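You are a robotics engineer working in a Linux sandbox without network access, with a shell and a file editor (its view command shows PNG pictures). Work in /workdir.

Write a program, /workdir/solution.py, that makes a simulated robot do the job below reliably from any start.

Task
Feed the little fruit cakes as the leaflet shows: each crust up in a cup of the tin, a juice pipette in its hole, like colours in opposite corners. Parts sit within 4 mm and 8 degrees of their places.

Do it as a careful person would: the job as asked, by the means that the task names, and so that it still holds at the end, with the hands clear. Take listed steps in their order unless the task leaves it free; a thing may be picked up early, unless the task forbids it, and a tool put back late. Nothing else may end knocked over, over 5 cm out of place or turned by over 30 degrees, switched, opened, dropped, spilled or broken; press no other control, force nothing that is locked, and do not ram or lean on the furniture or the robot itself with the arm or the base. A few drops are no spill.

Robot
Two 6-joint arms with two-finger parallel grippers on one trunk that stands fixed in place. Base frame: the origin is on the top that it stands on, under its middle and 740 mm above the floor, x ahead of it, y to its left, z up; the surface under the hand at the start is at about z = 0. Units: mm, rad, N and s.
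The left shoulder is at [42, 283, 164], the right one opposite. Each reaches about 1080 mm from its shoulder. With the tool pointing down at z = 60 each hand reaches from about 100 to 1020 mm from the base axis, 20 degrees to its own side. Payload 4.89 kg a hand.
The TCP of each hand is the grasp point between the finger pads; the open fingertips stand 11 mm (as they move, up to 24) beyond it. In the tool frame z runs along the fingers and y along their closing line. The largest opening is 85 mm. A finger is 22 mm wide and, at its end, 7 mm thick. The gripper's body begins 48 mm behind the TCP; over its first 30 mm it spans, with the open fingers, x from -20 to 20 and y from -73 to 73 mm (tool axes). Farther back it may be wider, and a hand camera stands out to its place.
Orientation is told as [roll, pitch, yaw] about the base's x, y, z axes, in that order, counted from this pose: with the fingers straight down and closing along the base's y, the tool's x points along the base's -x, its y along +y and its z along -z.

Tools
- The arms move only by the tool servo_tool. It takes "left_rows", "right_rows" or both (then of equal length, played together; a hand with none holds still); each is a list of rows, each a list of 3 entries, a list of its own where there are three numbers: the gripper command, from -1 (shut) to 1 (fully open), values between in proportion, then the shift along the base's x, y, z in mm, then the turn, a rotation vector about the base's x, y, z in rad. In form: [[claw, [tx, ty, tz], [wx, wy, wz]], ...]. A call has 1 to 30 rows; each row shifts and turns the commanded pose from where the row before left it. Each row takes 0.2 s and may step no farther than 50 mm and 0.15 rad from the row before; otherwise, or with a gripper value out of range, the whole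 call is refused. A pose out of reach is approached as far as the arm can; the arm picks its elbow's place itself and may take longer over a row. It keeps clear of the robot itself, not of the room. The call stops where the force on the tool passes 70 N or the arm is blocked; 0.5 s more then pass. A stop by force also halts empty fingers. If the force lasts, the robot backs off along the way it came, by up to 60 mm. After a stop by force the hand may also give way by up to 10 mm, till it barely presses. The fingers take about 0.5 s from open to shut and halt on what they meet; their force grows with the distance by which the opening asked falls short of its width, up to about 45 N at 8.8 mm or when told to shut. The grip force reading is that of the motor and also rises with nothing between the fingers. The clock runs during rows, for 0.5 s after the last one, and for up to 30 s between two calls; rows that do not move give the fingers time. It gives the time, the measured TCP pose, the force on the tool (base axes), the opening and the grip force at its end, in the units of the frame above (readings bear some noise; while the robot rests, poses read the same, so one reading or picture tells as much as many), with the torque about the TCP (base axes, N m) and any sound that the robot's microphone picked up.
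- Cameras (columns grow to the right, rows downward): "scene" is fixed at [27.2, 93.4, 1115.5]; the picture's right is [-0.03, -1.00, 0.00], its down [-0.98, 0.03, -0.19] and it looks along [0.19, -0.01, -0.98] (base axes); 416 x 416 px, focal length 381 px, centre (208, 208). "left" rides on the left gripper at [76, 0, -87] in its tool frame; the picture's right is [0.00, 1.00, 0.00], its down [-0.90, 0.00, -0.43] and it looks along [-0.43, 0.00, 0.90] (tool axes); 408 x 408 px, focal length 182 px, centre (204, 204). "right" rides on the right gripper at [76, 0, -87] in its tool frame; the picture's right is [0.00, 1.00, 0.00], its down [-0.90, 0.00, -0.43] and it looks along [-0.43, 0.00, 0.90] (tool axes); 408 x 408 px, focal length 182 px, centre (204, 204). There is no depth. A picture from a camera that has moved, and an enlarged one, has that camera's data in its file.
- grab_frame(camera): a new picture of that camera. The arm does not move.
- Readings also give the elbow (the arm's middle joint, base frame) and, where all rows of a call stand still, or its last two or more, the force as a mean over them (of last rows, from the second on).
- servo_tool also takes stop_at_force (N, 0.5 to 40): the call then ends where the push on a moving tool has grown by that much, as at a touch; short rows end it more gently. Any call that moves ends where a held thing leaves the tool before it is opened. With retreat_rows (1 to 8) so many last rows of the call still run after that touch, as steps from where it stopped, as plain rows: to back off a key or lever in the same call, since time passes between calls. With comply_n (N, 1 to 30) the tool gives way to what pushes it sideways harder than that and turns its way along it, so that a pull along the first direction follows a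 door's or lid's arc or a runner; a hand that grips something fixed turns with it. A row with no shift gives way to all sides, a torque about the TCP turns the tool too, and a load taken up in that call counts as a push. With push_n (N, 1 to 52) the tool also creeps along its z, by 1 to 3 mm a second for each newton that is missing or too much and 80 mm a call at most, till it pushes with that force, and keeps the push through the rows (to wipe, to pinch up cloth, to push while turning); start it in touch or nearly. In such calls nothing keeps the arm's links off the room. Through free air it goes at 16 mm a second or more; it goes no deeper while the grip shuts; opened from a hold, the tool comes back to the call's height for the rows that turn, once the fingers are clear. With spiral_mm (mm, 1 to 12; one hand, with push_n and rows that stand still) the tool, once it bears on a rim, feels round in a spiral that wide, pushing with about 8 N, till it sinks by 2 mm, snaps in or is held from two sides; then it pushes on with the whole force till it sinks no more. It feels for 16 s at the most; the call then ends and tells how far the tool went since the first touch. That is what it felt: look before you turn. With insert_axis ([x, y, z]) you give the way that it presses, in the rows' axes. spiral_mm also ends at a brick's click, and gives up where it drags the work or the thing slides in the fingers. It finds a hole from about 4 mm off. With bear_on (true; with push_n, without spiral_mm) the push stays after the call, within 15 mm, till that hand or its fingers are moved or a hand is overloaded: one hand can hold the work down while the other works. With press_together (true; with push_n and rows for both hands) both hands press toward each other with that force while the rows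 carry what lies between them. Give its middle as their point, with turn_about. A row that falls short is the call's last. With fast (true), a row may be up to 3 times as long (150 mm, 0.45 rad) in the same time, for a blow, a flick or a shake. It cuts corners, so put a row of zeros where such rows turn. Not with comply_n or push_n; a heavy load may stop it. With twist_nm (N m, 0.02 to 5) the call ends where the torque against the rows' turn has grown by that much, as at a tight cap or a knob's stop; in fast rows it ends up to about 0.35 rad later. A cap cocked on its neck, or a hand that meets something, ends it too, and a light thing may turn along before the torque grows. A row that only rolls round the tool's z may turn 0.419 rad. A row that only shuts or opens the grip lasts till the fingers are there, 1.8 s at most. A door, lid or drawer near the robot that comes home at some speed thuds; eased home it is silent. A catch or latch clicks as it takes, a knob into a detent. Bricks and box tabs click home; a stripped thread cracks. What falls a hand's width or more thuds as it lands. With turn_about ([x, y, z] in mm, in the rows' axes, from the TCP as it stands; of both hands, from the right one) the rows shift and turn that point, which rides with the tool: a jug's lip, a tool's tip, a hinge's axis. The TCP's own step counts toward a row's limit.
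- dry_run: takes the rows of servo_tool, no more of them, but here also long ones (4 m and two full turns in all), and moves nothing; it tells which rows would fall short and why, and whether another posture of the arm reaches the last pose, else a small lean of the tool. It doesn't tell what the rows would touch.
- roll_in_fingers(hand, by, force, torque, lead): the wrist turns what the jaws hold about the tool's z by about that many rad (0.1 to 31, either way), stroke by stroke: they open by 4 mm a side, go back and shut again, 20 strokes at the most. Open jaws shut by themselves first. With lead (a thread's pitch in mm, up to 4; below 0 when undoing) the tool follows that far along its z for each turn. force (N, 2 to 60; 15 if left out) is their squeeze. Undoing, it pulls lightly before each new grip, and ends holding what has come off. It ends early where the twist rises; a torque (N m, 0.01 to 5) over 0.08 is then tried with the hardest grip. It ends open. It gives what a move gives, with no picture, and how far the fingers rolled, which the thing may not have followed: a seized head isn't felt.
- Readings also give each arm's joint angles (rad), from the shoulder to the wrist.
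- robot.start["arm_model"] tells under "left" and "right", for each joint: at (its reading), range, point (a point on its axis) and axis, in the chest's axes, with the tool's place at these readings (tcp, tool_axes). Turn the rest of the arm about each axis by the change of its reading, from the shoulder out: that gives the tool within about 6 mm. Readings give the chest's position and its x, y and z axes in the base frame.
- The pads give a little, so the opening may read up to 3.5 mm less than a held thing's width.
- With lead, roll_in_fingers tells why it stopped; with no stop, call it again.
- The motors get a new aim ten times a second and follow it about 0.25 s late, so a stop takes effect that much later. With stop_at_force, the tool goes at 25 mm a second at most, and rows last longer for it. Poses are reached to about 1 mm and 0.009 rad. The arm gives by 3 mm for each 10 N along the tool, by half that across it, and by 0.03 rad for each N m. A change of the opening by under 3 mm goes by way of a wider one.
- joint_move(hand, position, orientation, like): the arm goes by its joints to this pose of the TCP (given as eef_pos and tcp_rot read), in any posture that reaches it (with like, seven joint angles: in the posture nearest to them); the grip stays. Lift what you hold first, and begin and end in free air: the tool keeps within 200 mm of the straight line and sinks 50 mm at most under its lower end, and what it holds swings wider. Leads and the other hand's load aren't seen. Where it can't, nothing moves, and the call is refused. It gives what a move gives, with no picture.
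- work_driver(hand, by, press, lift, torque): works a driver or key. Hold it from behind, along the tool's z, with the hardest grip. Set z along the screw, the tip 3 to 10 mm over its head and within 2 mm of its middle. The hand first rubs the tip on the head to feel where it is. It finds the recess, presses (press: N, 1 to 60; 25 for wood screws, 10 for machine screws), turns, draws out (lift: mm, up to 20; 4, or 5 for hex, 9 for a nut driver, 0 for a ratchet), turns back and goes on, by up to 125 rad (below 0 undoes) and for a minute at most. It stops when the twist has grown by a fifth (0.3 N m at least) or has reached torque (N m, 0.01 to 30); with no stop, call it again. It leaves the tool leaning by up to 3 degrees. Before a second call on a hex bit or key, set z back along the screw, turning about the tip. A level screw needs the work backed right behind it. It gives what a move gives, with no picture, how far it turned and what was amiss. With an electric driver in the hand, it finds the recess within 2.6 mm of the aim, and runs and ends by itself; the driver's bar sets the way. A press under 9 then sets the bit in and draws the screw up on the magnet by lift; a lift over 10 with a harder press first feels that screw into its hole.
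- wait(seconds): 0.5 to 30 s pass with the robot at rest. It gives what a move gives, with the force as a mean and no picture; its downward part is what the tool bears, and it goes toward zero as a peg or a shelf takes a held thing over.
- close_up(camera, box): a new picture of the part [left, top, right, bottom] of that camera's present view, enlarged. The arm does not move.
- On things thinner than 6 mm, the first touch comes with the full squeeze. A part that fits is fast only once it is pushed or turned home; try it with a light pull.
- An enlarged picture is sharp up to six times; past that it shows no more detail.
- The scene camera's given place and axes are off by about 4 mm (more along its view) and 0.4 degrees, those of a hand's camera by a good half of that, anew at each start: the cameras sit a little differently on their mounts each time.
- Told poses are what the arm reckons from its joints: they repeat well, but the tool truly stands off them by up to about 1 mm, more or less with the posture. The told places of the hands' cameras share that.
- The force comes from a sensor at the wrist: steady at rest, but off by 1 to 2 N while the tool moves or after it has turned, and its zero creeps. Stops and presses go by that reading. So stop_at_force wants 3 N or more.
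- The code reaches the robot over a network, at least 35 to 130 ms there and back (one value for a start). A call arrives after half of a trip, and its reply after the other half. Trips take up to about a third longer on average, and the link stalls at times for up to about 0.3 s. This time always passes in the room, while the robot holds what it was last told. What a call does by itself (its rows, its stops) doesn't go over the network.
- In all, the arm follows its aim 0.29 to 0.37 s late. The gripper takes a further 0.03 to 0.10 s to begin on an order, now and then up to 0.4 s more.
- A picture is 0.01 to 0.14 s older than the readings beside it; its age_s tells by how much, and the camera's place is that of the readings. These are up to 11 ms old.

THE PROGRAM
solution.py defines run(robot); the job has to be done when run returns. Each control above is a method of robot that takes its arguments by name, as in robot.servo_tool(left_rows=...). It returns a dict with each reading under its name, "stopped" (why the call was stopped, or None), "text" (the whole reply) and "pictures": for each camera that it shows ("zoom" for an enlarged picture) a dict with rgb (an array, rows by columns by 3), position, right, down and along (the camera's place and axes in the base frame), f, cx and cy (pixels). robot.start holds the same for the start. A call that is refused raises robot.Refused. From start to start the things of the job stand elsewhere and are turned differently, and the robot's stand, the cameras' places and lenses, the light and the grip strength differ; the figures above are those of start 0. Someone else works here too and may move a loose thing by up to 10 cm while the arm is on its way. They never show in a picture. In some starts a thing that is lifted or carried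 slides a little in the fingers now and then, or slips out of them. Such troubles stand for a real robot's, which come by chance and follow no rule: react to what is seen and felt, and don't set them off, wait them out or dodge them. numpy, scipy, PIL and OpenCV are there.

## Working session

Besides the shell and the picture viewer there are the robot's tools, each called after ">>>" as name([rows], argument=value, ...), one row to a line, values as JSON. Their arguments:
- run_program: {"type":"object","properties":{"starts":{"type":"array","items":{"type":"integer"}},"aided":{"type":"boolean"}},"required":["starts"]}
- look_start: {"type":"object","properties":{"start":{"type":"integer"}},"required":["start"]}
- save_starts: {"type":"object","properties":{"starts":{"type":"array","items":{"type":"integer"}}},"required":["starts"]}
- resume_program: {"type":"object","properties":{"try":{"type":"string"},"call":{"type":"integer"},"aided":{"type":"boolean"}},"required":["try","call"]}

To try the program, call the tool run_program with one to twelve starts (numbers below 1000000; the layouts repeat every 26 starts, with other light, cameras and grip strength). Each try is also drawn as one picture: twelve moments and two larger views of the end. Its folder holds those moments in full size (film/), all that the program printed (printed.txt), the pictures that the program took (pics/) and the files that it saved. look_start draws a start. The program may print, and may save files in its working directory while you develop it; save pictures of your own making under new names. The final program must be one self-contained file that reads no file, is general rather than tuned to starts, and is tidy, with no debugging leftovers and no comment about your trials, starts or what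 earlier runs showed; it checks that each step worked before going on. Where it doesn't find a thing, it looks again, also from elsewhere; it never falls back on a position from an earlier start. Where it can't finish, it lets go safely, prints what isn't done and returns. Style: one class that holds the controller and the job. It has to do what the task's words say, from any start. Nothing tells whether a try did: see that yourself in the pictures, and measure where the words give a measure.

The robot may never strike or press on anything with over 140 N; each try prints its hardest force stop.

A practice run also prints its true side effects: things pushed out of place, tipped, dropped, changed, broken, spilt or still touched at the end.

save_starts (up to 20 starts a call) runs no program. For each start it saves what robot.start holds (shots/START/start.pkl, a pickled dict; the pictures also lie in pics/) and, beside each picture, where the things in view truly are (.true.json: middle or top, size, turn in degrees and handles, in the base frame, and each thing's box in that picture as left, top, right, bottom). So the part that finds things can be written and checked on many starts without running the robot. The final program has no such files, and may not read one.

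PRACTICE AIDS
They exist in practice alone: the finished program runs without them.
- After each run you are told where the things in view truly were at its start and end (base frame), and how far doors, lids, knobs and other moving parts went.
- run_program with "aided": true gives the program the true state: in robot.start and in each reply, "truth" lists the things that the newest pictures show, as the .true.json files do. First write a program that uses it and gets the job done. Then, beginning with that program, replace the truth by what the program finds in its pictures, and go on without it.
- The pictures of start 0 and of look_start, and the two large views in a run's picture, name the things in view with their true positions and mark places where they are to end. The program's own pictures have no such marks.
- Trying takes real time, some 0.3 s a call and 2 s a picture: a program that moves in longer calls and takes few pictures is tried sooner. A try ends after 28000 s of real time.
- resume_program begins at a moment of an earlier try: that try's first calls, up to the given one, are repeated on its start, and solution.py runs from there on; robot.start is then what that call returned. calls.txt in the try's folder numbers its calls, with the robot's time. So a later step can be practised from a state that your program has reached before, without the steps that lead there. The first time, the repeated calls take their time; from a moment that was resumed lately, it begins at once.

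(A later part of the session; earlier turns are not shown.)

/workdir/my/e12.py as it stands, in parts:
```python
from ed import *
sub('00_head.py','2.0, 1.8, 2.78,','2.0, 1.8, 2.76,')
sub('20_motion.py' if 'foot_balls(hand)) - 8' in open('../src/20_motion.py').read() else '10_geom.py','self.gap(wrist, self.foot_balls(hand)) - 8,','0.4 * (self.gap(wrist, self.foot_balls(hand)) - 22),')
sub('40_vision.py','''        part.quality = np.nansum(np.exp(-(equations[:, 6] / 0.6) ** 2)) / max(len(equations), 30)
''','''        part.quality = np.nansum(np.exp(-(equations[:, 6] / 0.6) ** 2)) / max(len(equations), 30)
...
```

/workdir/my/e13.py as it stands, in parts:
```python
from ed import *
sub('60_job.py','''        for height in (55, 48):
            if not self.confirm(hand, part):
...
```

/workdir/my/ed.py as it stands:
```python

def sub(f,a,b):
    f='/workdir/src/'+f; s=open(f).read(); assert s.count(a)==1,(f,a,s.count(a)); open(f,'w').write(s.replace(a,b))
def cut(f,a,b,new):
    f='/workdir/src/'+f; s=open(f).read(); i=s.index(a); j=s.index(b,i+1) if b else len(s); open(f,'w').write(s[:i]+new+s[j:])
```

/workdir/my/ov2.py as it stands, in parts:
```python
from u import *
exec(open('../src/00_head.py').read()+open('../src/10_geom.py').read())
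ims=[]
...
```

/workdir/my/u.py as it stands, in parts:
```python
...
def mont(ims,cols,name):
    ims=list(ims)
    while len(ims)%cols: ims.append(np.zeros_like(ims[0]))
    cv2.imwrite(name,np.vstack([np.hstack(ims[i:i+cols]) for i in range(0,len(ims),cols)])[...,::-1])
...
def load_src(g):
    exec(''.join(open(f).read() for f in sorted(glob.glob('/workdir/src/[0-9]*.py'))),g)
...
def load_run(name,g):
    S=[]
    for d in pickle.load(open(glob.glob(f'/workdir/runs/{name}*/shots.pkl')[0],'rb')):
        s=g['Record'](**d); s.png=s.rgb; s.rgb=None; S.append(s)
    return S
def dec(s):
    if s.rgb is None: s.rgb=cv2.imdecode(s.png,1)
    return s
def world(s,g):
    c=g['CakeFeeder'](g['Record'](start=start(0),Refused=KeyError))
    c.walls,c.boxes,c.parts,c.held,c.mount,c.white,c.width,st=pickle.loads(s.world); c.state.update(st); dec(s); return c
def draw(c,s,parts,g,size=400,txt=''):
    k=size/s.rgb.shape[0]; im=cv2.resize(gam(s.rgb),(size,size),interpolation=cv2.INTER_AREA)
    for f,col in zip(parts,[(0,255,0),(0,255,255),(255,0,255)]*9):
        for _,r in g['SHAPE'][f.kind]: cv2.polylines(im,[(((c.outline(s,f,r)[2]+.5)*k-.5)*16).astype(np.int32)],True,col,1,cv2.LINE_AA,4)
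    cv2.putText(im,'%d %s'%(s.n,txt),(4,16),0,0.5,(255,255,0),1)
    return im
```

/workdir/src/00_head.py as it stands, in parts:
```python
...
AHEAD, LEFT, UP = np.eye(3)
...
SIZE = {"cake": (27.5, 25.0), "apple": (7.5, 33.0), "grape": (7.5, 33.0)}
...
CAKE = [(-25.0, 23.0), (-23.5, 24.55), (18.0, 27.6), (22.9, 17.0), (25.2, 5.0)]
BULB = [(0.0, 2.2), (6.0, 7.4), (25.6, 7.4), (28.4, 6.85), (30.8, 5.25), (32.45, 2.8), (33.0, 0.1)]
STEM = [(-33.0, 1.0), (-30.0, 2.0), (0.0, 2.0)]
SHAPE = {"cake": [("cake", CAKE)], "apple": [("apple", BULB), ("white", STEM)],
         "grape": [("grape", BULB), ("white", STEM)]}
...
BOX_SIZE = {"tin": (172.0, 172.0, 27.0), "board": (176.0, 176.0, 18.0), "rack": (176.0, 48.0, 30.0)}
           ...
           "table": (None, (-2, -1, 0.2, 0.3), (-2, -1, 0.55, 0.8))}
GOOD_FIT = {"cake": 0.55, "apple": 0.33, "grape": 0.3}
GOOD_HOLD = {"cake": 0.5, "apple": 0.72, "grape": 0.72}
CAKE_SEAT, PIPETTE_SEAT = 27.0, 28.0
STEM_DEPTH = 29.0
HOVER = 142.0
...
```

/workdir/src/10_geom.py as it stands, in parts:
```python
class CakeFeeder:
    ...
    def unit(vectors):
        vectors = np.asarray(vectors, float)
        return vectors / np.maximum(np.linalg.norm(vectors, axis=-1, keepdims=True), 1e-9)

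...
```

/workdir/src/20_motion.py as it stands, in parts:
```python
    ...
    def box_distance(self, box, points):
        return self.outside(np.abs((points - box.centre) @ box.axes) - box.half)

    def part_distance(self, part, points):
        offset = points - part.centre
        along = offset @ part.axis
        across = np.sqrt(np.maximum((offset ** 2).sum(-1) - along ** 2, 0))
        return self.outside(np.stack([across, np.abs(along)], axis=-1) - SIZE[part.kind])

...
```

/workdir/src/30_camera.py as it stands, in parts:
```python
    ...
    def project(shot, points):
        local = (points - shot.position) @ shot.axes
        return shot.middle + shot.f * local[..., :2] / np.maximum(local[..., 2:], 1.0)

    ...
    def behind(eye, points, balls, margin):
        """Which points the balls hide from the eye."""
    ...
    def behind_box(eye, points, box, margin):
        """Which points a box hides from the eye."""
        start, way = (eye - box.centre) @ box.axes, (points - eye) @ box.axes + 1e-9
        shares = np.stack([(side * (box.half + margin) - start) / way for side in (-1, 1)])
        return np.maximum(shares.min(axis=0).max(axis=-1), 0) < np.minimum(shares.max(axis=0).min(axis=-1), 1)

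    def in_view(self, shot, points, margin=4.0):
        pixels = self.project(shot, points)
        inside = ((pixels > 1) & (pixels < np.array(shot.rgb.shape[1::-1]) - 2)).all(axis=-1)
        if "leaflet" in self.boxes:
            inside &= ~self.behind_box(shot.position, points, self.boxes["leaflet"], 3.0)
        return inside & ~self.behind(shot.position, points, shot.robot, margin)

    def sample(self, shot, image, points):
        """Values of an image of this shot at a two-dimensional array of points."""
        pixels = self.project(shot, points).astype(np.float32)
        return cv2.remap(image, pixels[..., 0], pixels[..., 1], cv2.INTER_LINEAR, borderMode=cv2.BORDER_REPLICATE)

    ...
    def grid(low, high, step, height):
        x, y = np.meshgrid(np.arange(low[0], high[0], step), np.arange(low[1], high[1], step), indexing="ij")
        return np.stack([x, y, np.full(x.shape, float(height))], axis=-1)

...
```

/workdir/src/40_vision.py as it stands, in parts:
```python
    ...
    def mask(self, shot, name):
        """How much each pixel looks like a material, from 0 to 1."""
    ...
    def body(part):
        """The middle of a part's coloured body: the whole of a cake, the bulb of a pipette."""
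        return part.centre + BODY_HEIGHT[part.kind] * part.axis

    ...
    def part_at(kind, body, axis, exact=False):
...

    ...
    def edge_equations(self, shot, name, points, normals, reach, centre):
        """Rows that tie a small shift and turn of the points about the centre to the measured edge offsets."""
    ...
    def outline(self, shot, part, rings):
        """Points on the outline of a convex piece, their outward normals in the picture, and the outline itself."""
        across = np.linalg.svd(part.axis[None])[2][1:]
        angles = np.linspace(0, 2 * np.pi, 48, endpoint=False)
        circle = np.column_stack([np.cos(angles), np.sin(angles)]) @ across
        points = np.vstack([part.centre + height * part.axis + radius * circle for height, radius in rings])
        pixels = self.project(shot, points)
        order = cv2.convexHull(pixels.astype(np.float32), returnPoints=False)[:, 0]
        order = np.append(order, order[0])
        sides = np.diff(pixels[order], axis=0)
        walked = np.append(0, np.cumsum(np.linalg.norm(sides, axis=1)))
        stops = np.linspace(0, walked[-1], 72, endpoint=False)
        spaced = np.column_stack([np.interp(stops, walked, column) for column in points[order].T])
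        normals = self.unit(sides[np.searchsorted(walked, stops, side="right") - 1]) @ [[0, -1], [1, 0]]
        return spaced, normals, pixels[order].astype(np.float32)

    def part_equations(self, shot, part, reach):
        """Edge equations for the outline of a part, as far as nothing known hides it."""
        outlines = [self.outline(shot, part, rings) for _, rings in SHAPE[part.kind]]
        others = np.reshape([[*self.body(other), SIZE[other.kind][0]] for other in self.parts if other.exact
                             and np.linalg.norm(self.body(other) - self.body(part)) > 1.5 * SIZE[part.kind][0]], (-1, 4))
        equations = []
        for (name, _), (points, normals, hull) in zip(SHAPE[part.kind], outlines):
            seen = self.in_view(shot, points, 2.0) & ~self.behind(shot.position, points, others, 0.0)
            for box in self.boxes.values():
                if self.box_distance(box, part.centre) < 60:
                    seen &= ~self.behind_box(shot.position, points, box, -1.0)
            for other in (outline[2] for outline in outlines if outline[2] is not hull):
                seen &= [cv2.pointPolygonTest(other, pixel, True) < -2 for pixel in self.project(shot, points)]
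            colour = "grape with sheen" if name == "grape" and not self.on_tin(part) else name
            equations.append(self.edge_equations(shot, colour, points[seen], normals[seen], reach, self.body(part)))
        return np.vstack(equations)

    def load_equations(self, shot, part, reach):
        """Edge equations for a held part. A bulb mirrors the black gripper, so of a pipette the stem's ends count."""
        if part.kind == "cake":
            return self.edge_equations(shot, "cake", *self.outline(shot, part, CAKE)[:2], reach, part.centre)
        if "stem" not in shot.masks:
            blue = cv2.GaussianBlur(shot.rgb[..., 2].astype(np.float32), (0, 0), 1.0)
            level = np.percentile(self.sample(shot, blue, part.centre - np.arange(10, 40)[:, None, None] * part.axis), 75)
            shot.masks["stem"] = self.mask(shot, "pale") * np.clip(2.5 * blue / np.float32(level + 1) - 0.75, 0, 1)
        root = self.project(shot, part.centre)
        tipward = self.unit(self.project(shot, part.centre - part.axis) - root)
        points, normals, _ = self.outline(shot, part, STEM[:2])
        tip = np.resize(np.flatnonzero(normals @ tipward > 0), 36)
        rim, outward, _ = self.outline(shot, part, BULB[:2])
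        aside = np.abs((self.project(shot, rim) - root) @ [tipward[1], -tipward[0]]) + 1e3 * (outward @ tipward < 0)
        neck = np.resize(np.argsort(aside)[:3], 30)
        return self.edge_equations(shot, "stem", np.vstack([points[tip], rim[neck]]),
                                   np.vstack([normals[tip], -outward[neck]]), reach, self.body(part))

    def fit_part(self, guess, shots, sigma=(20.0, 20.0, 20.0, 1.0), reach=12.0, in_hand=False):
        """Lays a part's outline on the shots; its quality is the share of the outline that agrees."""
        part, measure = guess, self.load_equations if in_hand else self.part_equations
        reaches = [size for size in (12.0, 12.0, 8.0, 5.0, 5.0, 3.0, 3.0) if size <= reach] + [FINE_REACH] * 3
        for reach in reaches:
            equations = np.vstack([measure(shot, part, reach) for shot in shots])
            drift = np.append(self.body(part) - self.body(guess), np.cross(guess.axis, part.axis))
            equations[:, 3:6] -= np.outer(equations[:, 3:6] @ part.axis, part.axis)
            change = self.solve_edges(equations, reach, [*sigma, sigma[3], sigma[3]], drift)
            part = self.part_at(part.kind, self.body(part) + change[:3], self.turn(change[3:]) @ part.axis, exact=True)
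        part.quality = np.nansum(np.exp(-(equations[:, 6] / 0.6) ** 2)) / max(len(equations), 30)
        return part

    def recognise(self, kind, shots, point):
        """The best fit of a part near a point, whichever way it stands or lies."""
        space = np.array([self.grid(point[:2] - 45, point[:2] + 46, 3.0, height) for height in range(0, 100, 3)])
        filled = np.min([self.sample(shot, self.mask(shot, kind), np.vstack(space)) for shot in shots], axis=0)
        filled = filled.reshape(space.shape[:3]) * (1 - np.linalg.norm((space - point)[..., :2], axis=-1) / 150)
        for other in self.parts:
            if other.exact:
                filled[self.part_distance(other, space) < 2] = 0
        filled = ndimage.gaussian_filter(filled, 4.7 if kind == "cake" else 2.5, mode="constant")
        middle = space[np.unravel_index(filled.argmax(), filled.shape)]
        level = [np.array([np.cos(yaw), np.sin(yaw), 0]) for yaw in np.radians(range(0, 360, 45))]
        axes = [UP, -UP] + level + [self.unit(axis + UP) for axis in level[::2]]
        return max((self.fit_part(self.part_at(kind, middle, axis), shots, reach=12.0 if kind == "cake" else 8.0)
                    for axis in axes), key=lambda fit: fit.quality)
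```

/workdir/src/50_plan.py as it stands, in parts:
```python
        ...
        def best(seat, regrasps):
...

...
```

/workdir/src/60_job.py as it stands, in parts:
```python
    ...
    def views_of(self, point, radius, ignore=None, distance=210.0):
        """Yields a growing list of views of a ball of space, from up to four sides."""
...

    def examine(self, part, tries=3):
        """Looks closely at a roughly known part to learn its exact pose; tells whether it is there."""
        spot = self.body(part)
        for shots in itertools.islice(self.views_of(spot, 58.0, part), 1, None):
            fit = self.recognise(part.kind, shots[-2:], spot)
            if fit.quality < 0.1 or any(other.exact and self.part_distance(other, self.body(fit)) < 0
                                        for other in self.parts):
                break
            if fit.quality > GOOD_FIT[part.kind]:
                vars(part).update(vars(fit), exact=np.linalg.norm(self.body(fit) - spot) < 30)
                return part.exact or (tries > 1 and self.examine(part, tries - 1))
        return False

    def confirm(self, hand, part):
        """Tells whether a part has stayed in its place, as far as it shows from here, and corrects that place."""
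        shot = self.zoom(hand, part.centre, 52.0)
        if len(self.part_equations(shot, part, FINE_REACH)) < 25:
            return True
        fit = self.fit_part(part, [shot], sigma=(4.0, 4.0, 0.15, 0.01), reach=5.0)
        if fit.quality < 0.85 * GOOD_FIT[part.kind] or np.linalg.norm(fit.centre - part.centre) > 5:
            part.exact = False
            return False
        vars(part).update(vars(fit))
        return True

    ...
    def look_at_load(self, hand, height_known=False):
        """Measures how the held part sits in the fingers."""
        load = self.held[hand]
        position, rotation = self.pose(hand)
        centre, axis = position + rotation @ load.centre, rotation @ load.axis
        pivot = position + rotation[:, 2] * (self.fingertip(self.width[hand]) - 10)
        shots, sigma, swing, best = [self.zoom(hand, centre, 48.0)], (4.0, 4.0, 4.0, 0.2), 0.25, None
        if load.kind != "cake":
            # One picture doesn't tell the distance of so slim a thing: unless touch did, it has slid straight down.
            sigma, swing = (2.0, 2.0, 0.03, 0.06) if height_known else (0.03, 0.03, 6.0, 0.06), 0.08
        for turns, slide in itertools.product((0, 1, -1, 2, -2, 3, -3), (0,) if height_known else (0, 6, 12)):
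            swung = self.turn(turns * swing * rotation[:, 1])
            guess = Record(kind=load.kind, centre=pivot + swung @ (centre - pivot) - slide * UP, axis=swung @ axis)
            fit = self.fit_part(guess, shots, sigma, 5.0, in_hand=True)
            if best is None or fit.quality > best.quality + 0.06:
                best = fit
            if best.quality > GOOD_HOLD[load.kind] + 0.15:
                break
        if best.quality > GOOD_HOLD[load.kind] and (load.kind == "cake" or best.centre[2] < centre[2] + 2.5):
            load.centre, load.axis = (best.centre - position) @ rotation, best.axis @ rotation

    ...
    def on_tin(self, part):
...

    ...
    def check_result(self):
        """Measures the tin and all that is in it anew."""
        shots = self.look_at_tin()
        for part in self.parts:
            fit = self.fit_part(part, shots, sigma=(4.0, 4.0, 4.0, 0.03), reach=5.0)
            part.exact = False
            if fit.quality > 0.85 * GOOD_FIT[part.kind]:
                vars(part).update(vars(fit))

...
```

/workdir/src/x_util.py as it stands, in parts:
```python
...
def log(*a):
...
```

```bash
cd /workdir/my; cat > mkR.py <<'EOF'
from u import *
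import os,re,sys
load_src(globals()); G=globals()
D=pickle.load(open('R.pkl','rb')) if os.path.exists('R.pkl') else []
for run in sys.argv[1:]:
    T={n:r for n,_,_,r in pickle.load(open(f'/workdir/runs/{run}/trace.pkl','rb'))}
    S=load_run(run,G); seen=set()
    for l in open(f'/workdir/runs/{run}/log.txt'):
        m=re.match(r'#(\d+) .*recognise \[(\w+) \[\] \[(.*?)\]\]',l)
        if not m: continue
        n=int(m[1]); pt=np.array(m[3].split(),float); sh=[s for s in S if s.n<=n][-2:]
        tr=[t for t in T[n].get('truth',[]) if m[2] in t['name'] and 'leaflet' not in t['name']]
        if not tr: continue
        t=min(tr,key=lambda t:np.linalg.norm(pt-t['centre']))
        key=(m[2],*(np.array(t['centre'])//6),*(sh[1].position//60))
        if key in seen or (m[2]=='cake' and n<80): continue
        seen.add(key); D.append((run,n,m[2],pt,sh,t))
pickle.dump(D,open('R.pkl','wb')); print(len(D))
EOF
python3 mkR.py 021_start30 021_start43 021_start47 021_start50; cat > evR.py <<'EOF'
from u import *
import sys
load_src(globals()); G=globals(); Q=[]
for run,n,k,pt,sh,t in pickle.load(open('R.pkl','rb')):
    if (k=='cake')!=(sys.argv[1]=='cake'): continue
    c=world(sh[1],G); dec(sh[0]); f=c.recognise(k,sh,pt); e=f.centre-t['centre']; tilt=np.degrees(np.arccos(f.axis[2])); Q.append(f.quality)
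    if np.linalg.norm(e)>2 or abs(tilt-t['tilt'])>4 or f.quality<0.7: print(run[:3],run[-2:],n,k,t['centre'],e.round(1),'tilt %d/%d q%.2f'%(tilt,t['tilt'],f.quality))
print(len(Q),np.percentile(Q,[5,25,50]))
EOF
python3 evR.py pip; cat > e14.py <<'EOF'
from ed import *
sub('40_vision.py','''            colour = "grape with sheen" if name == "grape" and not self.on_tin(part) else name
            equations.append(self.edge_equations(shot, colour, points[seen], normals[seen], reach, self.body(part)))
''','''            if name == "stem":
                seen &= self.sample(shot, self.broad_white(shot, part.centre), points[None])[0] < 0.5
            elif name == "grape" and not any(other.kind == "cake" and self.part_distance(other, self.body(part)) < 45
                                             for other in self.parts):
                name = "grape with sheen"
            equations.append(self.edge_equations(shot, name, points[seen], normals[seen], reach, self.body(part)))
''')
sub('40_vision.py','''    def part_equations(''','''    def broad_white(self, shot, near):
        """White areas, against which no stem shows; what else is white becomes the mask for stems."""
        if "broad white" not in shot.masks:
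            size = int(4 * shot.f / np.linalg.norm(near - shot.position)) * 2 + 1
            white, square = self.mask(shot, "white"), np.ones((size, size), np.uint8)
            shot.masks["broad white"] = cv2.morphologyEx(white, cv2.MORPH_OPEN, square)
            shot.masks["stem"] = white - shot.masks["broad white"]
        return shot.masks["broad white"]

    def part_equations(''')
s=open('../src/00_head.py').read().replace('("white", STEM)','("stem", STEM)'); open('../src/00_head.py','w').write(s)
sub('40_vision.py','''sigma=(20.0, 20.0, 20.0, 1.0), reach''','''sigma=(20.0, 20.0, 1.0, 1.0), reach''')
sub('40_vision.py','''its quality is the share of the outline that agrees."""
        part, measure''','''its quality is the share of the outline that agrees.

        Sigma tells how far it may be from the guess: sideways, in height, in tilt and in yaw.
        """
        part, measure''')
sub('40_vision.py','[*sigma, sigma[3], sigma[3]]','np.repeat(sigma, (2, 1, 2, 1))')
sub('60_job.py','sigma=(4.0, 4.0, 0.15, 0.01)','sigma=(4.0, 0.15, 0.01, 0.1)')
sub('60_job.py','(4.0, 4.0, 4.0, 0.2), 0.25','(4.0, 4.0, 0.2, 0.2), 0.25')
sub('60_job.py','(2.0, 2.0, 0.03, 0.06) if height_known else (0.03, 0.03, 6.0, 0.06)','(2.0, 0.03, 0.06, 0.06) if height_known else (0.03, 6.0, 0.06, 0.06)')
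sub('60_job.py','sigma=(4.0, 4.0, 4.0, 0.03)','sigma=(4.0, 4.0, 0.03, 0.03)')
cut('40_vision.py','        return max((self.fit_part(self.part_at(kind, middle, axis)',None,'''        best = max((self.fit_part(self.part_at(kind, middle, axis), shots, reach=12.0 if kind == "cake" else 8.0)
                    for axis in axes), key=lambda fit: fit.quality)
        for ground in [0.0] + [height for _, _, height in BOX_SIZE.values()]:
            bulb = np.append(self.body(best)[:2], ground + LYING_HEIGHT[kind])
            if kind != "cake" and abs(best.axis[2]) < 0.3 and abs(self.body(best)[2] - bulb[2]) < 4:
                flat = self.fit_part(self.part_at(kind, bulb, self.unit(best.axis * [1, 1, 0])), shots,
                                     sigma=(5.0, 0.03, 0.003, 0.3), reach=5.0)
                if flat.quality > best.quality - 0.1:
                    return flat
        return best

''')
sub('00_head.py','STEM_DEPTH =','LYING_HEIGHT = {"cake": 26.3, "apple": 7.4, "grape": 7.4}\nSTEM_DEPTH =')
EOF
python3 e14.py; python3 evR.py pip; python3 evR.py cake
```

```text
80
021 30 391 apple [150.0, -97.0, 7.0] [ 0.   0.8 -1.3] tilt 87/90 q0.64
021 30 542 grape [391.0, 174.0, 19.0] [-0.4  0.1 -1. ] tilt 116/117 q0.62
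021 30 582 grape [391.0, 174.0, 19.0] [-0.6  0.1 -1.3] tilt 116/117 q0.63
021 30 646 grape [391.0, 173.0, 19.0] [-0.2  0.3  0.3] tilt 118/116 q0.63
021 30 682 grape [391.0, 173.0, 19.0] [-0.3  0.6 -1.4] tilt 115/116 q0.53
021 43 406 grape [318.0, 40.0, 34.0] [ 4.4  2.4 -8.5] tilt 70/90 q0.68
021 43 610 grape [321.0, 520.0, 53.0] [-11.6  -4.    2.4] tilt 28/0 q0.25
021 43 612 grape [321.0, 520.0, 53.0] [-3.8 12.   3.6] tilt 30/0 q0.37
021 43 997 grape [320.0, 520.0, 53.0] [-13.   -0.8   3. ] tilt 32/3 q0.24
021 43 1001 grape [320.0, 520.0, 53.0] [ 0.4 12.3  2.2] tilt 25/3 q0.34
021 43 1364 grape [319.0, 519.0, 53.0] [ 10.2 -11.8   5. ] tilt 37/3 q0.23
021 43 1366 grape [319.0, 519.0, 53.0] [ 2.   5.5 19.6] tilt 53/3 q0.29
021 50 69 grape [328.0, -90.0, 37.0] [-27.  -5. -45.] tilt 0/2 q0.00
021 50 73 grape [285.0, -101.0, 37.0] [ 28.   9. -45.] tilt 0/2 q0.00
021 50 281 apple [53.0, 27.0, 7.0] [ 0.7 -0.7  0.8] tilt 89/90 q0.62
021 50 399 apple [53.0, 27.0, 7.0] [ 0.7 -1.   1.1] tilt 92/90 q0.60
59 [0.24 0.66 0.85]
021 43 406 grape [318.0, 40.0, 34.0] [-0.2 34.6  0.4] tilt 89/90 q0.74
021 50 69 grape [328.0, -90.0, 37.0] [-27.  -5. -45.] tilt 0/2 q0.00
021 50 73 grape [285.0, -101.0, 37.0] [ 28.   9. -45.] tilt 0/2 q0.00
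021 50 281 apple [53.0, 27.0, 7.0] [ 0.6 -0.6  0.4] tilt 90/90 q0.58
021 50 399 apple [53.0, 27.0, 7.0] [ 0.7 -1.1  0.4] tilt 90/90 q0.59
59 [0.59 0.8  0.85]
021 30 578 cake [329.0, 99.0, 27.0] [ 0.   0.4 -0.4] tilt 2/0 q0.69
21 [0.7  0.8  0.87]
```

```bash
cd /workdir/my; ./lg 021_start50 120 | grep "recognise.*grape" | head -4; cat > t14.py <<'EOF'
from u import *
load_src(globals()); G=globals(); ims=[]
for run,n,k,pt,sh,t in pickle.load(open('R.pkl','rb')):
    if (run[-2:],n) not in (('43',406),('50',69)): continue
    c=world(sh[1],G); dec(sh[0]); f=c.recognise(k,sh,pt); P=[f]
    if n==406:
        g=c.fit_part(c.part_at(k,c.body(f),-f.axis),sh,sigma=(5.,.03,.003,.3),reach=5.); print(g); P.append(g)
        for p in P:
            for s in sh: e=c.part_equations(s,p,1.5)[:,6]; print(len(e),np.isnan(e).sum(),(abs(e)<.4).sum())
    for s in sh:
        ims.append(draw(c,s,P,G,330)); ims.append(cv2.resize((np.dstack([c.mask(s,'grape'),c.broad_white(s,pt),c.mask(s,'stem')])*255).astype(np.uint8),(330,330)))
mont(ims,4,'/tmp/a.png')
EOF
python3 t14.py
```

```text
#69 recognise [grape [] [328. -89.  55.]] -> grape(301.0 -95.0 -8.0|.00 .00 1.00 q0.00) 
#73 recognise [grape [] [ 286. -101.   55.]] -> grape(313.0 -92.0 -8.0|.00 .00 1.00 q0.00) 
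#107 recognise [grape [] [325. -89.  55.]] -> grape(328.0 -90.2 37.1|-.02 -.01 1.00 q0.86) 
#111 recognise [grape [] [ 283. -104.   55.]] -> grape(285.5 -101.2 37.5|-.03 -.02 1.00 q0.84) 
namespace(kind='grape', centre=array([318.3 ,  40.83,  34.4 ]), axis=array([-0.01,  1.  , -0.  ]), exact=True, quality=np.float64(0.6741259434900537))
67 0 53
67 0 52
119 0 88
94 22 66
```

View /tmp/a.png

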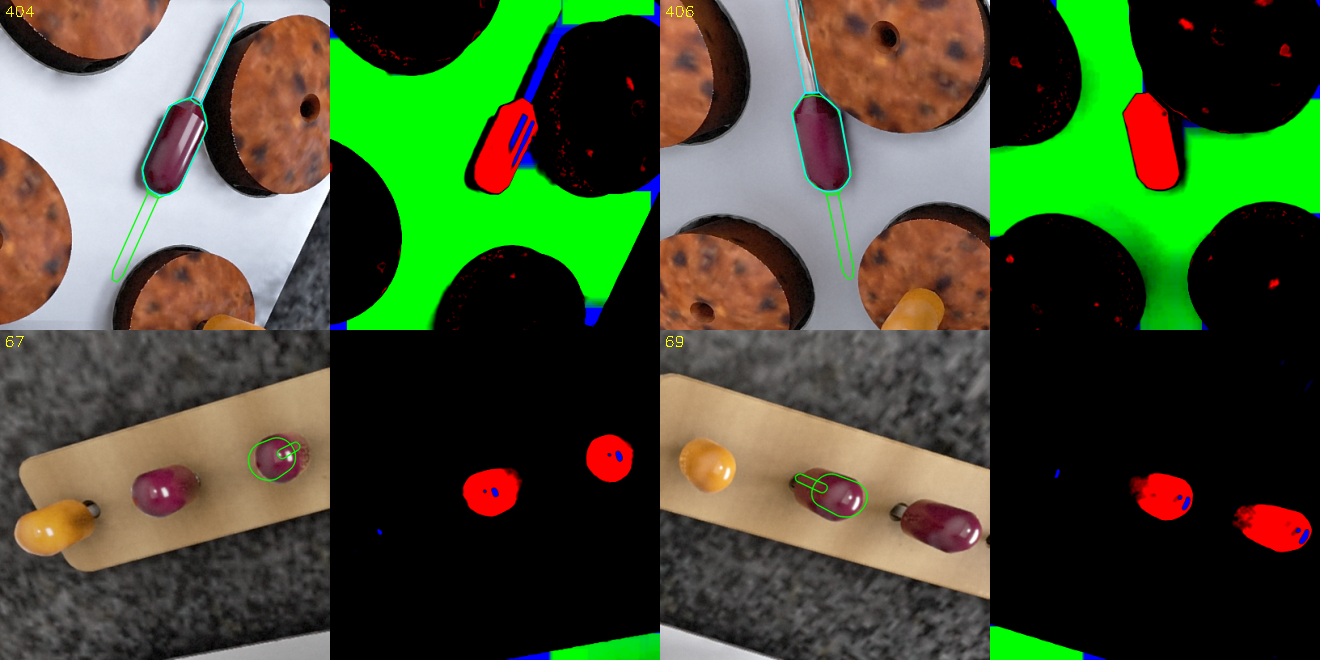

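```bash
cd /workdir/my; cat > e15.py <<'EOF'
from ed import *
cut('40_vision.py','    def broad_white(','    def load_equations(','''    def part_equations(self, shot, part, reach):
        """Edge equations for the outline of a part's body, as far as nothing known hides it."""
        body = self.body(part)
        points, normals = self.outline(shot, part, BODY[part.kind])
        others = np.reshape([[*self.body(other), SIZE[other.kind][0]] for other in self.parts if other.exact
                             and np.linalg.norm(self.body(other) - body) > 1.5 * SIZE[part.kind][0]], (-1, 4))
        seen = self.in_view(shot, points, 2.0) & ~self.behind(shot.position, points, others, 0.0)
        for box in self.boxes.values():
            if self.box_distance(box, part.centre) < 60:
                seen &= ~self.behind_box(shot.position, points, box, -1.0)
        near_cake = any(other.kind == "cake" and self.part_distance(other, body) < 45 for other in self.parts)
        colour = "grape with sheen" if part.kind == "grape" and not near_cake else part.kind
        return self.edge_equations(shot, colour, points[seen], normals[seen], reach, body)

''')
sub('40_vision.py','''"""Points on the outline of a convex piece, their outward normals in the picture, and the outline itself."""''','''"""Points on the outline of a convex piece of a part, and their outward normals in the picture."""''')
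sub('40_vision.py','return spaced, normals, pixels[order].astype(np.float32)','return spaced, normals')
sub('40_vision.py','*self.outline(shot, part, CAKE)[:2]','*self.outline(shot, part, CAKE)')
sub('40_vision.py','points, normals, _ = self.outline(shot, part, STEM[:2])','points, normals = self.outline(shot, part, STEM_TIP)')
sub('40_vision.py','rim, outward, _ = self.outline','rim, outward = self.outline')
cut('00_head.py','STEM = [','NAMES =','''STEM_TIP = [(-33.0, 1.0), (-30.0, 2.0)]
BODY = {"cake": CAKE, "apple": BULB, "grape": BULB}
''')
cut('40_vision.py','    def recognise(',None,'''    def likely_bodies(self, kind, shots, point):
        """Up to three places near a point where all shots show the colour of a part, the best first."""
        space = np.array([self.grid(point[:2] - 45, point[:2] + 46, 3.0, height) for height in range(0, 100, 3)])
        filled = np.min([self.sample(shot, self.mask(shot, kind), np.vstack(space)) for shot in shots], axis=0)
        filled = filled.reshape(space.shape[:3]) * (1 - np.linalg.norm((space - point) * [1, 1, 0.5], axis=-1) / 150)
        for other in self.parts:
            if other.exact:
                filled[self.part_distance(other, space) < 2] = 0
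        for name in self.boxes.keys() & {"board", "rack"}:
            filled[self.box_distance(self.boxes[name], space) < 0] = 0
        filled = ndimage.gaussian_filter(filled, 4.7 if kind == "cake" else 2.5, mode="constant")
        peaks = (filled == ndimage.maximum_filter(filled, 5)) & (filled >= 0.4 * filled.max())
        return space[peaks][np.argsort(-filled[peaks])[:3]]

    def stem_shows(self, shot, part):
        """How clearly a thin white line shows where a pipette's stem should be, from 0 to 1."""
        across = self.unit(np.cross(part.axis, part.centre - shot.position))
        line = part.centre - np.arange(6, 30, 2)[:, None] * part.axis
        left, middle, right = self.sample(shot, self.mask(shot, "white"), line + np.outer((-5, 0, 5), across)[:, None])
        return np.clip(middle - np.maximum(left, right), 0, 1).mean()

    def merit(self, fit, shots):
        """How well a fitted pose explains the shots."""
        return fit.quality + (fit.kind != "cake") * 0.25 * np.mean([self.stem_shows(shot, fit) for shot in shots])

    def recognise(self, kind, shots, point):
        """The best fit of a part near a point, whichever way it stands or lies."""
        level = [np.array([np.cos(yaw), np.sin(yaw), 0]) for yaw in np.radians(range(0, 360, 45))]
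        fits = []
        for body in self.likely_bodies(kind, shots, point):
            if not any(fit.quality > SURE_FIT for fit in fits):
                fits += [self.fit_part(self.part_at(kind, body, axis), shots, reach=12.0 if kind == "cake" else 8.0)
                         for axis in [UP, -UP] + level + [self.unit(axis + UP) for axis in level[::2]]]
        best = max(fits, key=lambda fit: self.merit(fit, shots))
        reverse = self.fit_part(self.part_at(kind, self.body(best), -best.axis), shots, reach=5.0)
        best = max(best, reverse, key=lambda fit: self.merit(fit, shots))
        for ground in [0.0] + [height for _, _, height in BOX_SIZE.values()]:
            bulb = np.append(self.body(best)[:2], ground + LYING_HEIGHT[kind])
            if kind != "cake" and abs(best.axis[2]) < 0.2 and abs(self.body(best)[2] - bulb[2]) < 2.5:
                flat = self.fit_part(self.part_at(kind, bulb, self.unit(best.axis * [1, 1, 0])), shots,
                                     sigma=(5.0, 0.03, 0.003, 0.3), reach=5.0)
                if flat.quality > best.quality - 0.15:
                    return flat
        return best

''')
sub('00_head.py','GOOD_HOLD =','SURE_FIT = 0.72\nGOOD_HOLD =')
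EOF
python3 e15.py; python3 - <<'EOF'
s=open('/workdir/my/u.py').read()
s=s.replace("for _,r in g['SHAPE'][f.kind]: cv2.polylines(im,[(((c.outline(s,f,r)[2]+.5)","for r in [g['BODY'][f.kind]]+[[(-33,1),(-30,2),(0,2)]]*(f.kind!='cake'): cv2.polylines(im,[(((c.project(s,c.outline(s,f,r)[0])+.5)")
open('/workdir/my/u.py','w').write(s)
EOF
cat > evR.py <<'EOF'
from u import *
import sys
load_src(globals()); G=globals(); Q=[]
for run,n,k,pt,sh,t in pickle.load(open('R.pkl','rb')):
    if (k=='cake')!=(sys.argv[1]=='cake') or (len(sys.argv)>2 and sys.argv[2] not in run): continue
    c=world(sh[1],G); dec(sh[0]); f=c.recognise(k,sh,pt); e=f.centre-t['centre']; tilt=np.degrees(np.arccos(f.axis[2]))
    r=c.fit_part(c.part_at(k,c.body(f),-f.axis),sh,reach=5.); m=c.merit(f,sh)-c.merit(r,sh); Q.append((f.quality,m,-np.linalg.norm(e),-abs(tilt-t['tilt'])))
    if np.linalg.norm(e)>2.2 or abs(tilt-t['tilt'])>4 or f.quality<0.65 or m<0.05: print(run[:3],run[-2:],n,k,t['centre'],e.round(1),'tilt %d/%d q%.2f m%.2f'%(tilt,t['tilt'],f.quality,m))
    for s in sh: s.masks={}
print(len(Q),np.percentile(Q,[5,25,50],axis=0))
EOF
python3 mkR.py $(ls ../runs | grep "^0\(19\|20\)"); time python3 evR.py pip
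```

```text
173
021 30 61 apple [226.0, -84.0, 37.0] [0.5 1.  0.5] tilt 1/2 q0.92 m0.04
021 30 65 apple [356.0, -110.0, 37.0] [ 0.3  1.9 33.5] tilt 178/2 q0.85 m0.02
021 30 686 grape [328.0, 99.0, 55.0] [-1.4  0.7 33.9] tilt 177/3 q0.81 m0.00
021 30 742 apple [245.0, 110.0, 55.0] [-0.3  0.   0.3] tilt 0/0 q0.84 m0.03
021 43 61 apple [205.0, -127.0, 37.0] [ 0.3  0.3 -0.1] tilt 2/2 q0.94 m0.04
021 43 65 apple [332.0, -90.0, 37.0] [ 0.8 -0.4 -0.2] tilt 2/2 q0.87 m0.03
021 43 69 grape [290.0, -103.0, 37.0] [ 0.4 -0.  -0.4] tilt 2/2 q0.84 m0.01
021 43 340 apple [283.0, 108.0, 55.0] [-0.  -0.1 -0.3] tilt 2/2 q0.86 m0.02
021 43 602 apple [420.0, -201.0, 53.0] [ 0.3  0.6 -0.6] tilt 0/0 q0.89 m0.05
021 43 606 apple [501.0, 460.0, 53.0] [-0.3  0.1 -0.6] tilt 0/0 q0.84 m0.01
021 43 610 grape [321.0, 520.0, 53.0] [-0.6  0.5 -0.8] tilt 0/0 q0.84 m0.01
021 43 612 grape [321.0, 520.0, 53.0] [-0.8  0.1 -0.3] tilt 0/0 q0.84 m0.00
021 43 746 grape [371.0, 30.0, 55.0] [ 0.1  0.3 -0.2] tilt 0/0 q0.79 m0.04
021 43 993 apple [421.0, -200.0, 53.0] [-0.3  0.3 -0.1] tilt 0/0 q0.90 m0.02
021 43 997 grape [320.0, 520.0, 53.0] [ 0.2  0.8 -0.6] tilt 1/3 q0.83 m0.01
021 43 1001 grape [320.0, 520.0, 53.0] [ 0.1  0.8 -0.4] tilt 2/3 q0.88 m0.03
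021 43 1124 apple [281.0, 107.0, 55.0] [ 0.4  0.5 -0.7] tilt 3/3 q0.86 m0.03
021 43 1128 apple [365.0, 113.0, 55.0] [ 0.3  0.6 -0.4] tilt 0/0 q0.90 m0.04
021 43 1132 grape [370.0, 29.0, 55.0] [-0.3 -0.5 32.9] tilt 179/0 q0.77 m0.00
021 43 1364 grape [319.0, 519.0, 53.0] [-1.2 -0.6 32.9] tilt 177/3 q0.78 m0.00
021 43 1366 grape [319.0, 519.0, 53.0] [ 0.1  0.4 -0.6] tilt 2/3 q0.80 m0.01
021 47 61 apple [369.0, -77.0, 37.0] [-0.1 -0.  -0.7] tilt 1/2 q0.90 m0.04
021 50 61 apple [370.0, -77.0, 37.0] [ 0.7 -0.1 -0.1] tilt 2/2 q0.90 m0.03
021 50 65 apple [243.0, -112.0, 37.0] [-0.4 -0.2 -0. ] tilt 1/2 q0.90 m0.01
021 50 69 grape [328.0, -90.0, 37.0] [ 0.1  0.1 -0.1] tilt 2/2 q0.90 m0.01
021 50 73 grape [285.0, -101.0, 37.0] [-0.6 -0.9 33.1] tilt 177/2 q0.84 m0.01
019 28 61 apple [203.0, -172.0, 37.0] [ 0.7  0.3 -0.4] tilt 3/2 q0.86 m0.03
019 28 65 apple [332.0, -142.0, 37.0] [ 0.8 -0.1 -0.3] tilt 2/2 q0.91 m0.03
019 28 69 grape [246.0, -163.0, 37.0] [0.7 0.7 0.3] tilt 2/2 q0.91 m0.02
019 28 73 grape [289.0, -153.0, 37.0] [ 0.7  0.2 -0.3] tilt 1/2 q0.85 m0.00
019 35 61 apple [227.0, -83.0, 37.0] [ 0.5 -0.1 -0.1] tilt 1/2 q0.85 m0.02
019 35 65 apple [349.0, -136.0, 37.0] [ 0.2  0.3 -0.2] tilt 1/2 q0.89 m0.02
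019 35 69 grape [308.0, -119.0, 37.0] [-0.1  0.2 -0.3] tilt 1/2 q0.93 m0.03
019 35 73 grape [268.0, -101.0, 37.0] [-0.2 -0.2 -0.2] tilt 1/2 q0.92 m0.02
019 37 61 apple [246.0, -113.0, 37.0] [-1.   0.7  0. ] tilt 2/2 q0.92 m0.03
019 37 65 apple [378.0, -109.0, 37.0] [-1.2  1.7 33. ] tilt 178/2 q0.81 m0.04
019 37 69 grape [290.0, -112.0, 37.0] [-2.4 -1.  32.8] tilt 177/2 q0.78 m0.02
019 38 61 apple [283.0, -14.0, 37.0] [ 0.3 -0.5 -0.4] tilt 2/2 q0.90 m0.02
019 38 65 apple [412.0, 17.0, 37.0] [-0.1 -0.4 -0.1] tilt 1/2 q0.85 m0.02
019 38 69 grape [369.0, 6.0, 37.0] [-1.  -1.  32.3] tilt 177/2 q0.85 m0.00
019 38 73 grape [326.0, -4.0, 37.0] [-0.7 -1.2 32.4] tilt 177/2 q0.83 m0.02
019 39 61 apple [247.0, -101.0, 37.0] [1.7 0.3 0.3] tilt 3/2 q0.84 m0.03
019 39 65 apple [376.0, -71.0, 37.0] [ 1.1 -0.2  0.3] tilt 2/2 q0.87 m0.02
019 39 69 grape [333.0, -82.0, 37.0] [1.4 0.  0.5] tilt 1/2 q0.82 m0.04
019 40 61 apple [413.0, -32.0, 37.0] [ 0.3  0.3 -0.5] tilt 2/2 q0.85 m0.03
019 40 65 apple [284.0, -61.0, 37.0] [ 0.   0.2 -0.3] tilt 2/2 q0.90 m0.04
019 40 69 grape [370.0, -42.0, 37.0] [ 0.2 -0.3 -0.3] tilt 2/2 q0.88 m0.02
019 40 73 grape [327.0, -52.0, 37.0] [-0.9 -0.5 32.7] tilt 177/2 q0.84 m0.02
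019 42 61 apple [406.0, -131.0, 37.0] [-0.6  0.8  0. ] tilt 1/2 q0.91 m0.02
019 42 69 grape [365.0, -113.0, 37.0] [-0.8 -0.  -0.3] tilt 2/2 q0.91 m0.02
019 43 61 apple [205.0, -127.0, 37.0] [ 0.   0.3 -0.3] tilt 2/2 q0.91 m0.03
019 43 65 apple [332.0, -90.0, 37.0] [ 0.6  0.  -0.3] tilt 2/2 q0.88 m0.02
019 43 69 grape [290.0, -103.0, 37.0] [ 0.2 -0.2 -0.3] tilt 2/2 q0.89 m0.03
019 43 73 grape [248.0, -115.0, 37.0] [-1.4 -1.1 33.6] tilt 177/2 q0.79 m0.00
020 29 61 apple [140.0, -172.0, 37.0] [0.1 0.6 0.6] tilt 2/2 q0.84 m0.01
020 29 65 apple [264.0, -124.0, 37.0] [-0.7  0.1  0.4] tilt 0/2 q0.88 m0.05
020 29 69 grape [223.0, -141.0, 37.0] [-0.6  0.2 -0. ] tilt 2/2 q0.87 m0.03
020 31 61 apple [151.0, -125.0, 37.0] [-0.3 -0.7  0.1] tilt 1/2 q0.84 m0.02
020 31 65 apple [283.0, -141.0, 37.0] [-0.6 -0.7  0.1] tilt 1/2 q0.84 m0.02
020 31 69 grape [195.0, -131.0, 37.0] [-0.4 -0.7 -0.4] tilt 2/2 q0.87 m0.03
020 31 73 grape [239.0, -137.0, 37.0] [-44.4   5.4  -0.1] tilt 2/2 q0.87 m0.07
020 44 61 apple [224.0, -124.0, 37.0] [-1.4 -1.6 32.9] tilt 177/2 q0.88 m0.01
020 44 65 apple [348.0, -79.0, 37.0] [ 0.5 -1.6 -0. ] tilt 1/2 q0.92 m0.00
020 44 69 grape [265.0, -109.0, 37.0] [-0.4 -2.3 32.7] tilt 177/2 q0.88 m0.01
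020 44 73 grape [307.0, -95.0, 37.0] [-0.  -0.9 -0.3] tilt 1/2 q0.90 m0.02
020 45 61 apple [157.0, -184.0, 37.0] [0.4 1.1 0.5] tilt 2/2 q0.88 m0.04
020 45 65 apple [273.0, -120.0, 37.0] [0.9 0.3 0.2] tilt 2/2 q0.88 m0.03
020 45 69 grape [196.0, -163.0, 37.0] [0.6 0.7 0.3] tilt 1/2 q0.85 m0.03
020 45 73 grape [235.0, -142.0, 37.0] [ 0.2  0.7 -0. ] tilt 1/2 q0.87 m0.02
020 46 61 apple [297.0, -87.0, 37.0] [ 0.9  0.5 -0.1] tilt 2/2 q0.94 m0.04
020 46 65 apple [426.0, -119.0, 37.0] [0.5 0.6 0.7] tilt 1/2 q0.94 m0.02
020 46 69 grape [383.0, -109.0, 37.0] [ 0.2  0.3 -0.1] tilt 2/2 q0.92 m0.03
020 46 73 grape [340.0, -98.0, 37.0] [ 0.5  0.4 -0.2] tilt 1/2 q0.87 m0.02
020 47 61 apple [369.0, -77.0, 37.0] [-0.1  0.1 -0.2] tilt 1/2 q0.90 m0.05
020 47 65 apple [250.0, -19.0, 37.0] [ 0.  -0.  -0.4] tilt 2/2 q0.89 m0.04
020 48 61 apple [186.0, 7.0, 37.0] [ 0.6  1.  -0.4] tilt 2/2 q0.94 m0.04
020 48 65 apple [317.0, -17.0, 37.0] [-0.7  0.8 -0.4] tilt 1/2 q0.93 m0.02
020 48 69 grape [230.0, -1.0, 37.0] [-0.3  0.5 -0.3] tilt 1/2 q0.92 m0.02
020 48 73 grape [273.0, -9.0, 37.0] [-0.2  0.5  0. ] tilt 1/2 q0.93 m0.02
020 49 61 apple [404.0, -129.0, 37.0] [ 0.3  0.9 -0.2] tilt 1/2 q0.88 m0.03
020 49 65 apple [276.0, -98.0, 37.0] [-0.4  0.5 -0.1] tilt 1/2 q0.92 m0.05
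020 50 61 apple [370.0, -77.0, 37.0] [0.8 0.  0.5] tilt 2/2 q0.88 m0.01
020 50 65 apple [243.0, -112.0, 37.0] [-0.3 -0.3  0.3] tilt 1/2 q0.86 m0.03
020 50 69 grape [328.0, -90.0, 37.0] [-0.2  0.1  0.2] tilt 1/2 q0.90 m0.03
020 50 73 grape [285.0, -101.0, 37.0] [-0.4 -1.  33.8] tilt 177/2 q0.86 m0.04
020 51 61 apple [202.0, -80.0, 37.0] [-0.4  0.3 -0.4] tilt 2/2 q0.89 m0.01
020 51 69 grape [290.0, -79.0, 37.0] [ 0.1  0.1 -0.1] tilt 2/2 q0.90 m0.02
020 51 73 grape [246.0, -79.0, 37.0] [-0.1 -0.3 -0.5] tilt 1/2 q0.85 m0.02
134 [[   0.77    0.    -32.98 -175.58]
 [   0.84    0.02   -1.04   -0.64]
 [   0.88    0.03   -0.85   -0.28]]
real	0m56.286s
user	0m54.405s
sys	0m2.273s
```

```bash
cd /workdir/my; cat > e16.py <<'EOF'
from ed import *
cut('40_vision.py','    def merit(','        for ground in','''    def merit(self, fit, shots):
        """How well a fitted pose explains the shots; nothing for a pose that can't be."""
        if any(other.exact and self.part_distance(other, self.body(fit)) < 0 for other in self.parts):
            return 0.0
        if fit.kind == "cake":
            return fit.quality
        return (fit.axis[2] > -0.8) * (fit.quality + 0.25 * np.mean([self.stem_shows(shot, fit) for shot in shots]))

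    def recognise(self, kind, shots, point):
        """The best fit of a part near a point, whichever way it stands or lies; or None."""
        level = [np.array([np.cos(yaw), np.sin(yaw), 0]) for yaw in np.radians(range(0, 360, 45))]
        fits = []
        for body in self.likely_bodies(kind, shots, point):
            fits += [self.fit_part(self.part_at(kind, body, axis), shots, reach=12.0 if kind == "cake" else 8.0)
                     for axis in [UP, -UP] + level + [self.unit(axis + UP) for axis in level[::2]]]
            if any(self.merit(fit, shots) > SURE_FIT for fit in fits):
                break
        best = max(fits, key=lambda fit: self.merit(fit, shots))
        reverse = self.fit_part(self.part_at(kind, self.body(best), -best.axis), shots, reach=5.0)
        best = max(best, reverse, key=lambda fit: self.merit(fit, shots))
        if self.merit(best, shots) < 0.1:
            return None
''')
cut('60_job.py','    def examine(','    def confirm(','''    def examine(self, part, tries=3):
        """Looks closely at a roughly known part to learn its exact pose; tells whether it is there."""
        spot, best, part.exact = self.body(part), None, False
        for shots in itertools.islice(self.views_of(spot, 58.0, part), 1, None):
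            fit = self.recognise(part.kind, shots[-2:], spot)
            if fit and (best is None or fit.quality > best.quality):
                best = fit
            if best is None or best.quality > SURE_FIT:
                break
        if best is None or best.quality < GOOD_FIT[part.kind]:
            return False
        vars(part).update(vars(best), exact=np.linalg.norm(self.body(best) - spot) < 30)
        return part.exact or (tries > 1 and self.examine(part, tries - 1))

''')
sub('00_head.py','GOOD_FIT = {"cake": 0.55, "apple": 0.33, "grape": 0.3}','GOOD_FIT = {"cake": 0.55, "apple": 0.45, "grape": 0.4}')
EOF
python3 e16.py; sed -i 's/f=c.recognise(k,sh,pt);/f=c.recognise(k,sh,pt) or Record(kind=k,centre=pt,axis=UP,quality=0);/' evR.py; python3 evR.py pip | tail -20; cat t9c.py
```

```text
020 31 73 grape [239.0, -137.0, 37.0] [-44.4   5.4  -0.1] tilt 2/2 q0.87 m0.87
134 [[ 0.77  0.15 -1.42 -1.08]
 [ 0.84  0.83 -0.98 -0.48]
 [ 0.88  0.87 -0.77 -0.22]]
from u import *
load_src(globals()); exec(open('../src/x_dbg.py').read())
D=pickle.load(open('D.pkl','rb')); W=pickle.load(open('W.pkl','rb')); ims=[]
for i in D:
    o=D[i]; c=CakeFeeder(Record(start=start(i%26))); c.walls,c.boxes,c.parts=W[i]
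    for s in o['survey']: s.masks={}
    c.mask(o['survey'][0],'white'); print(i,end=' ')
    for (p,Z) in o['parts']:
        if p.kind=='cake': continue
        for s in Z: s.masks={}
        f=c.recognise(p.kind,Z,c.body(p)+[4,-3,8])
        t=min(o['T'],key=lambda t:np.linalg.norm(f.centre-t['centre'])); print(p.kind,f.centre-t['centre'],'%.0f/%d q%.2f'%(np.degrees(np.arccos(f.axis[2])),t['tilt'],f.quality),end=' | ')
        for s in Z: s.masks={}
    print()
```

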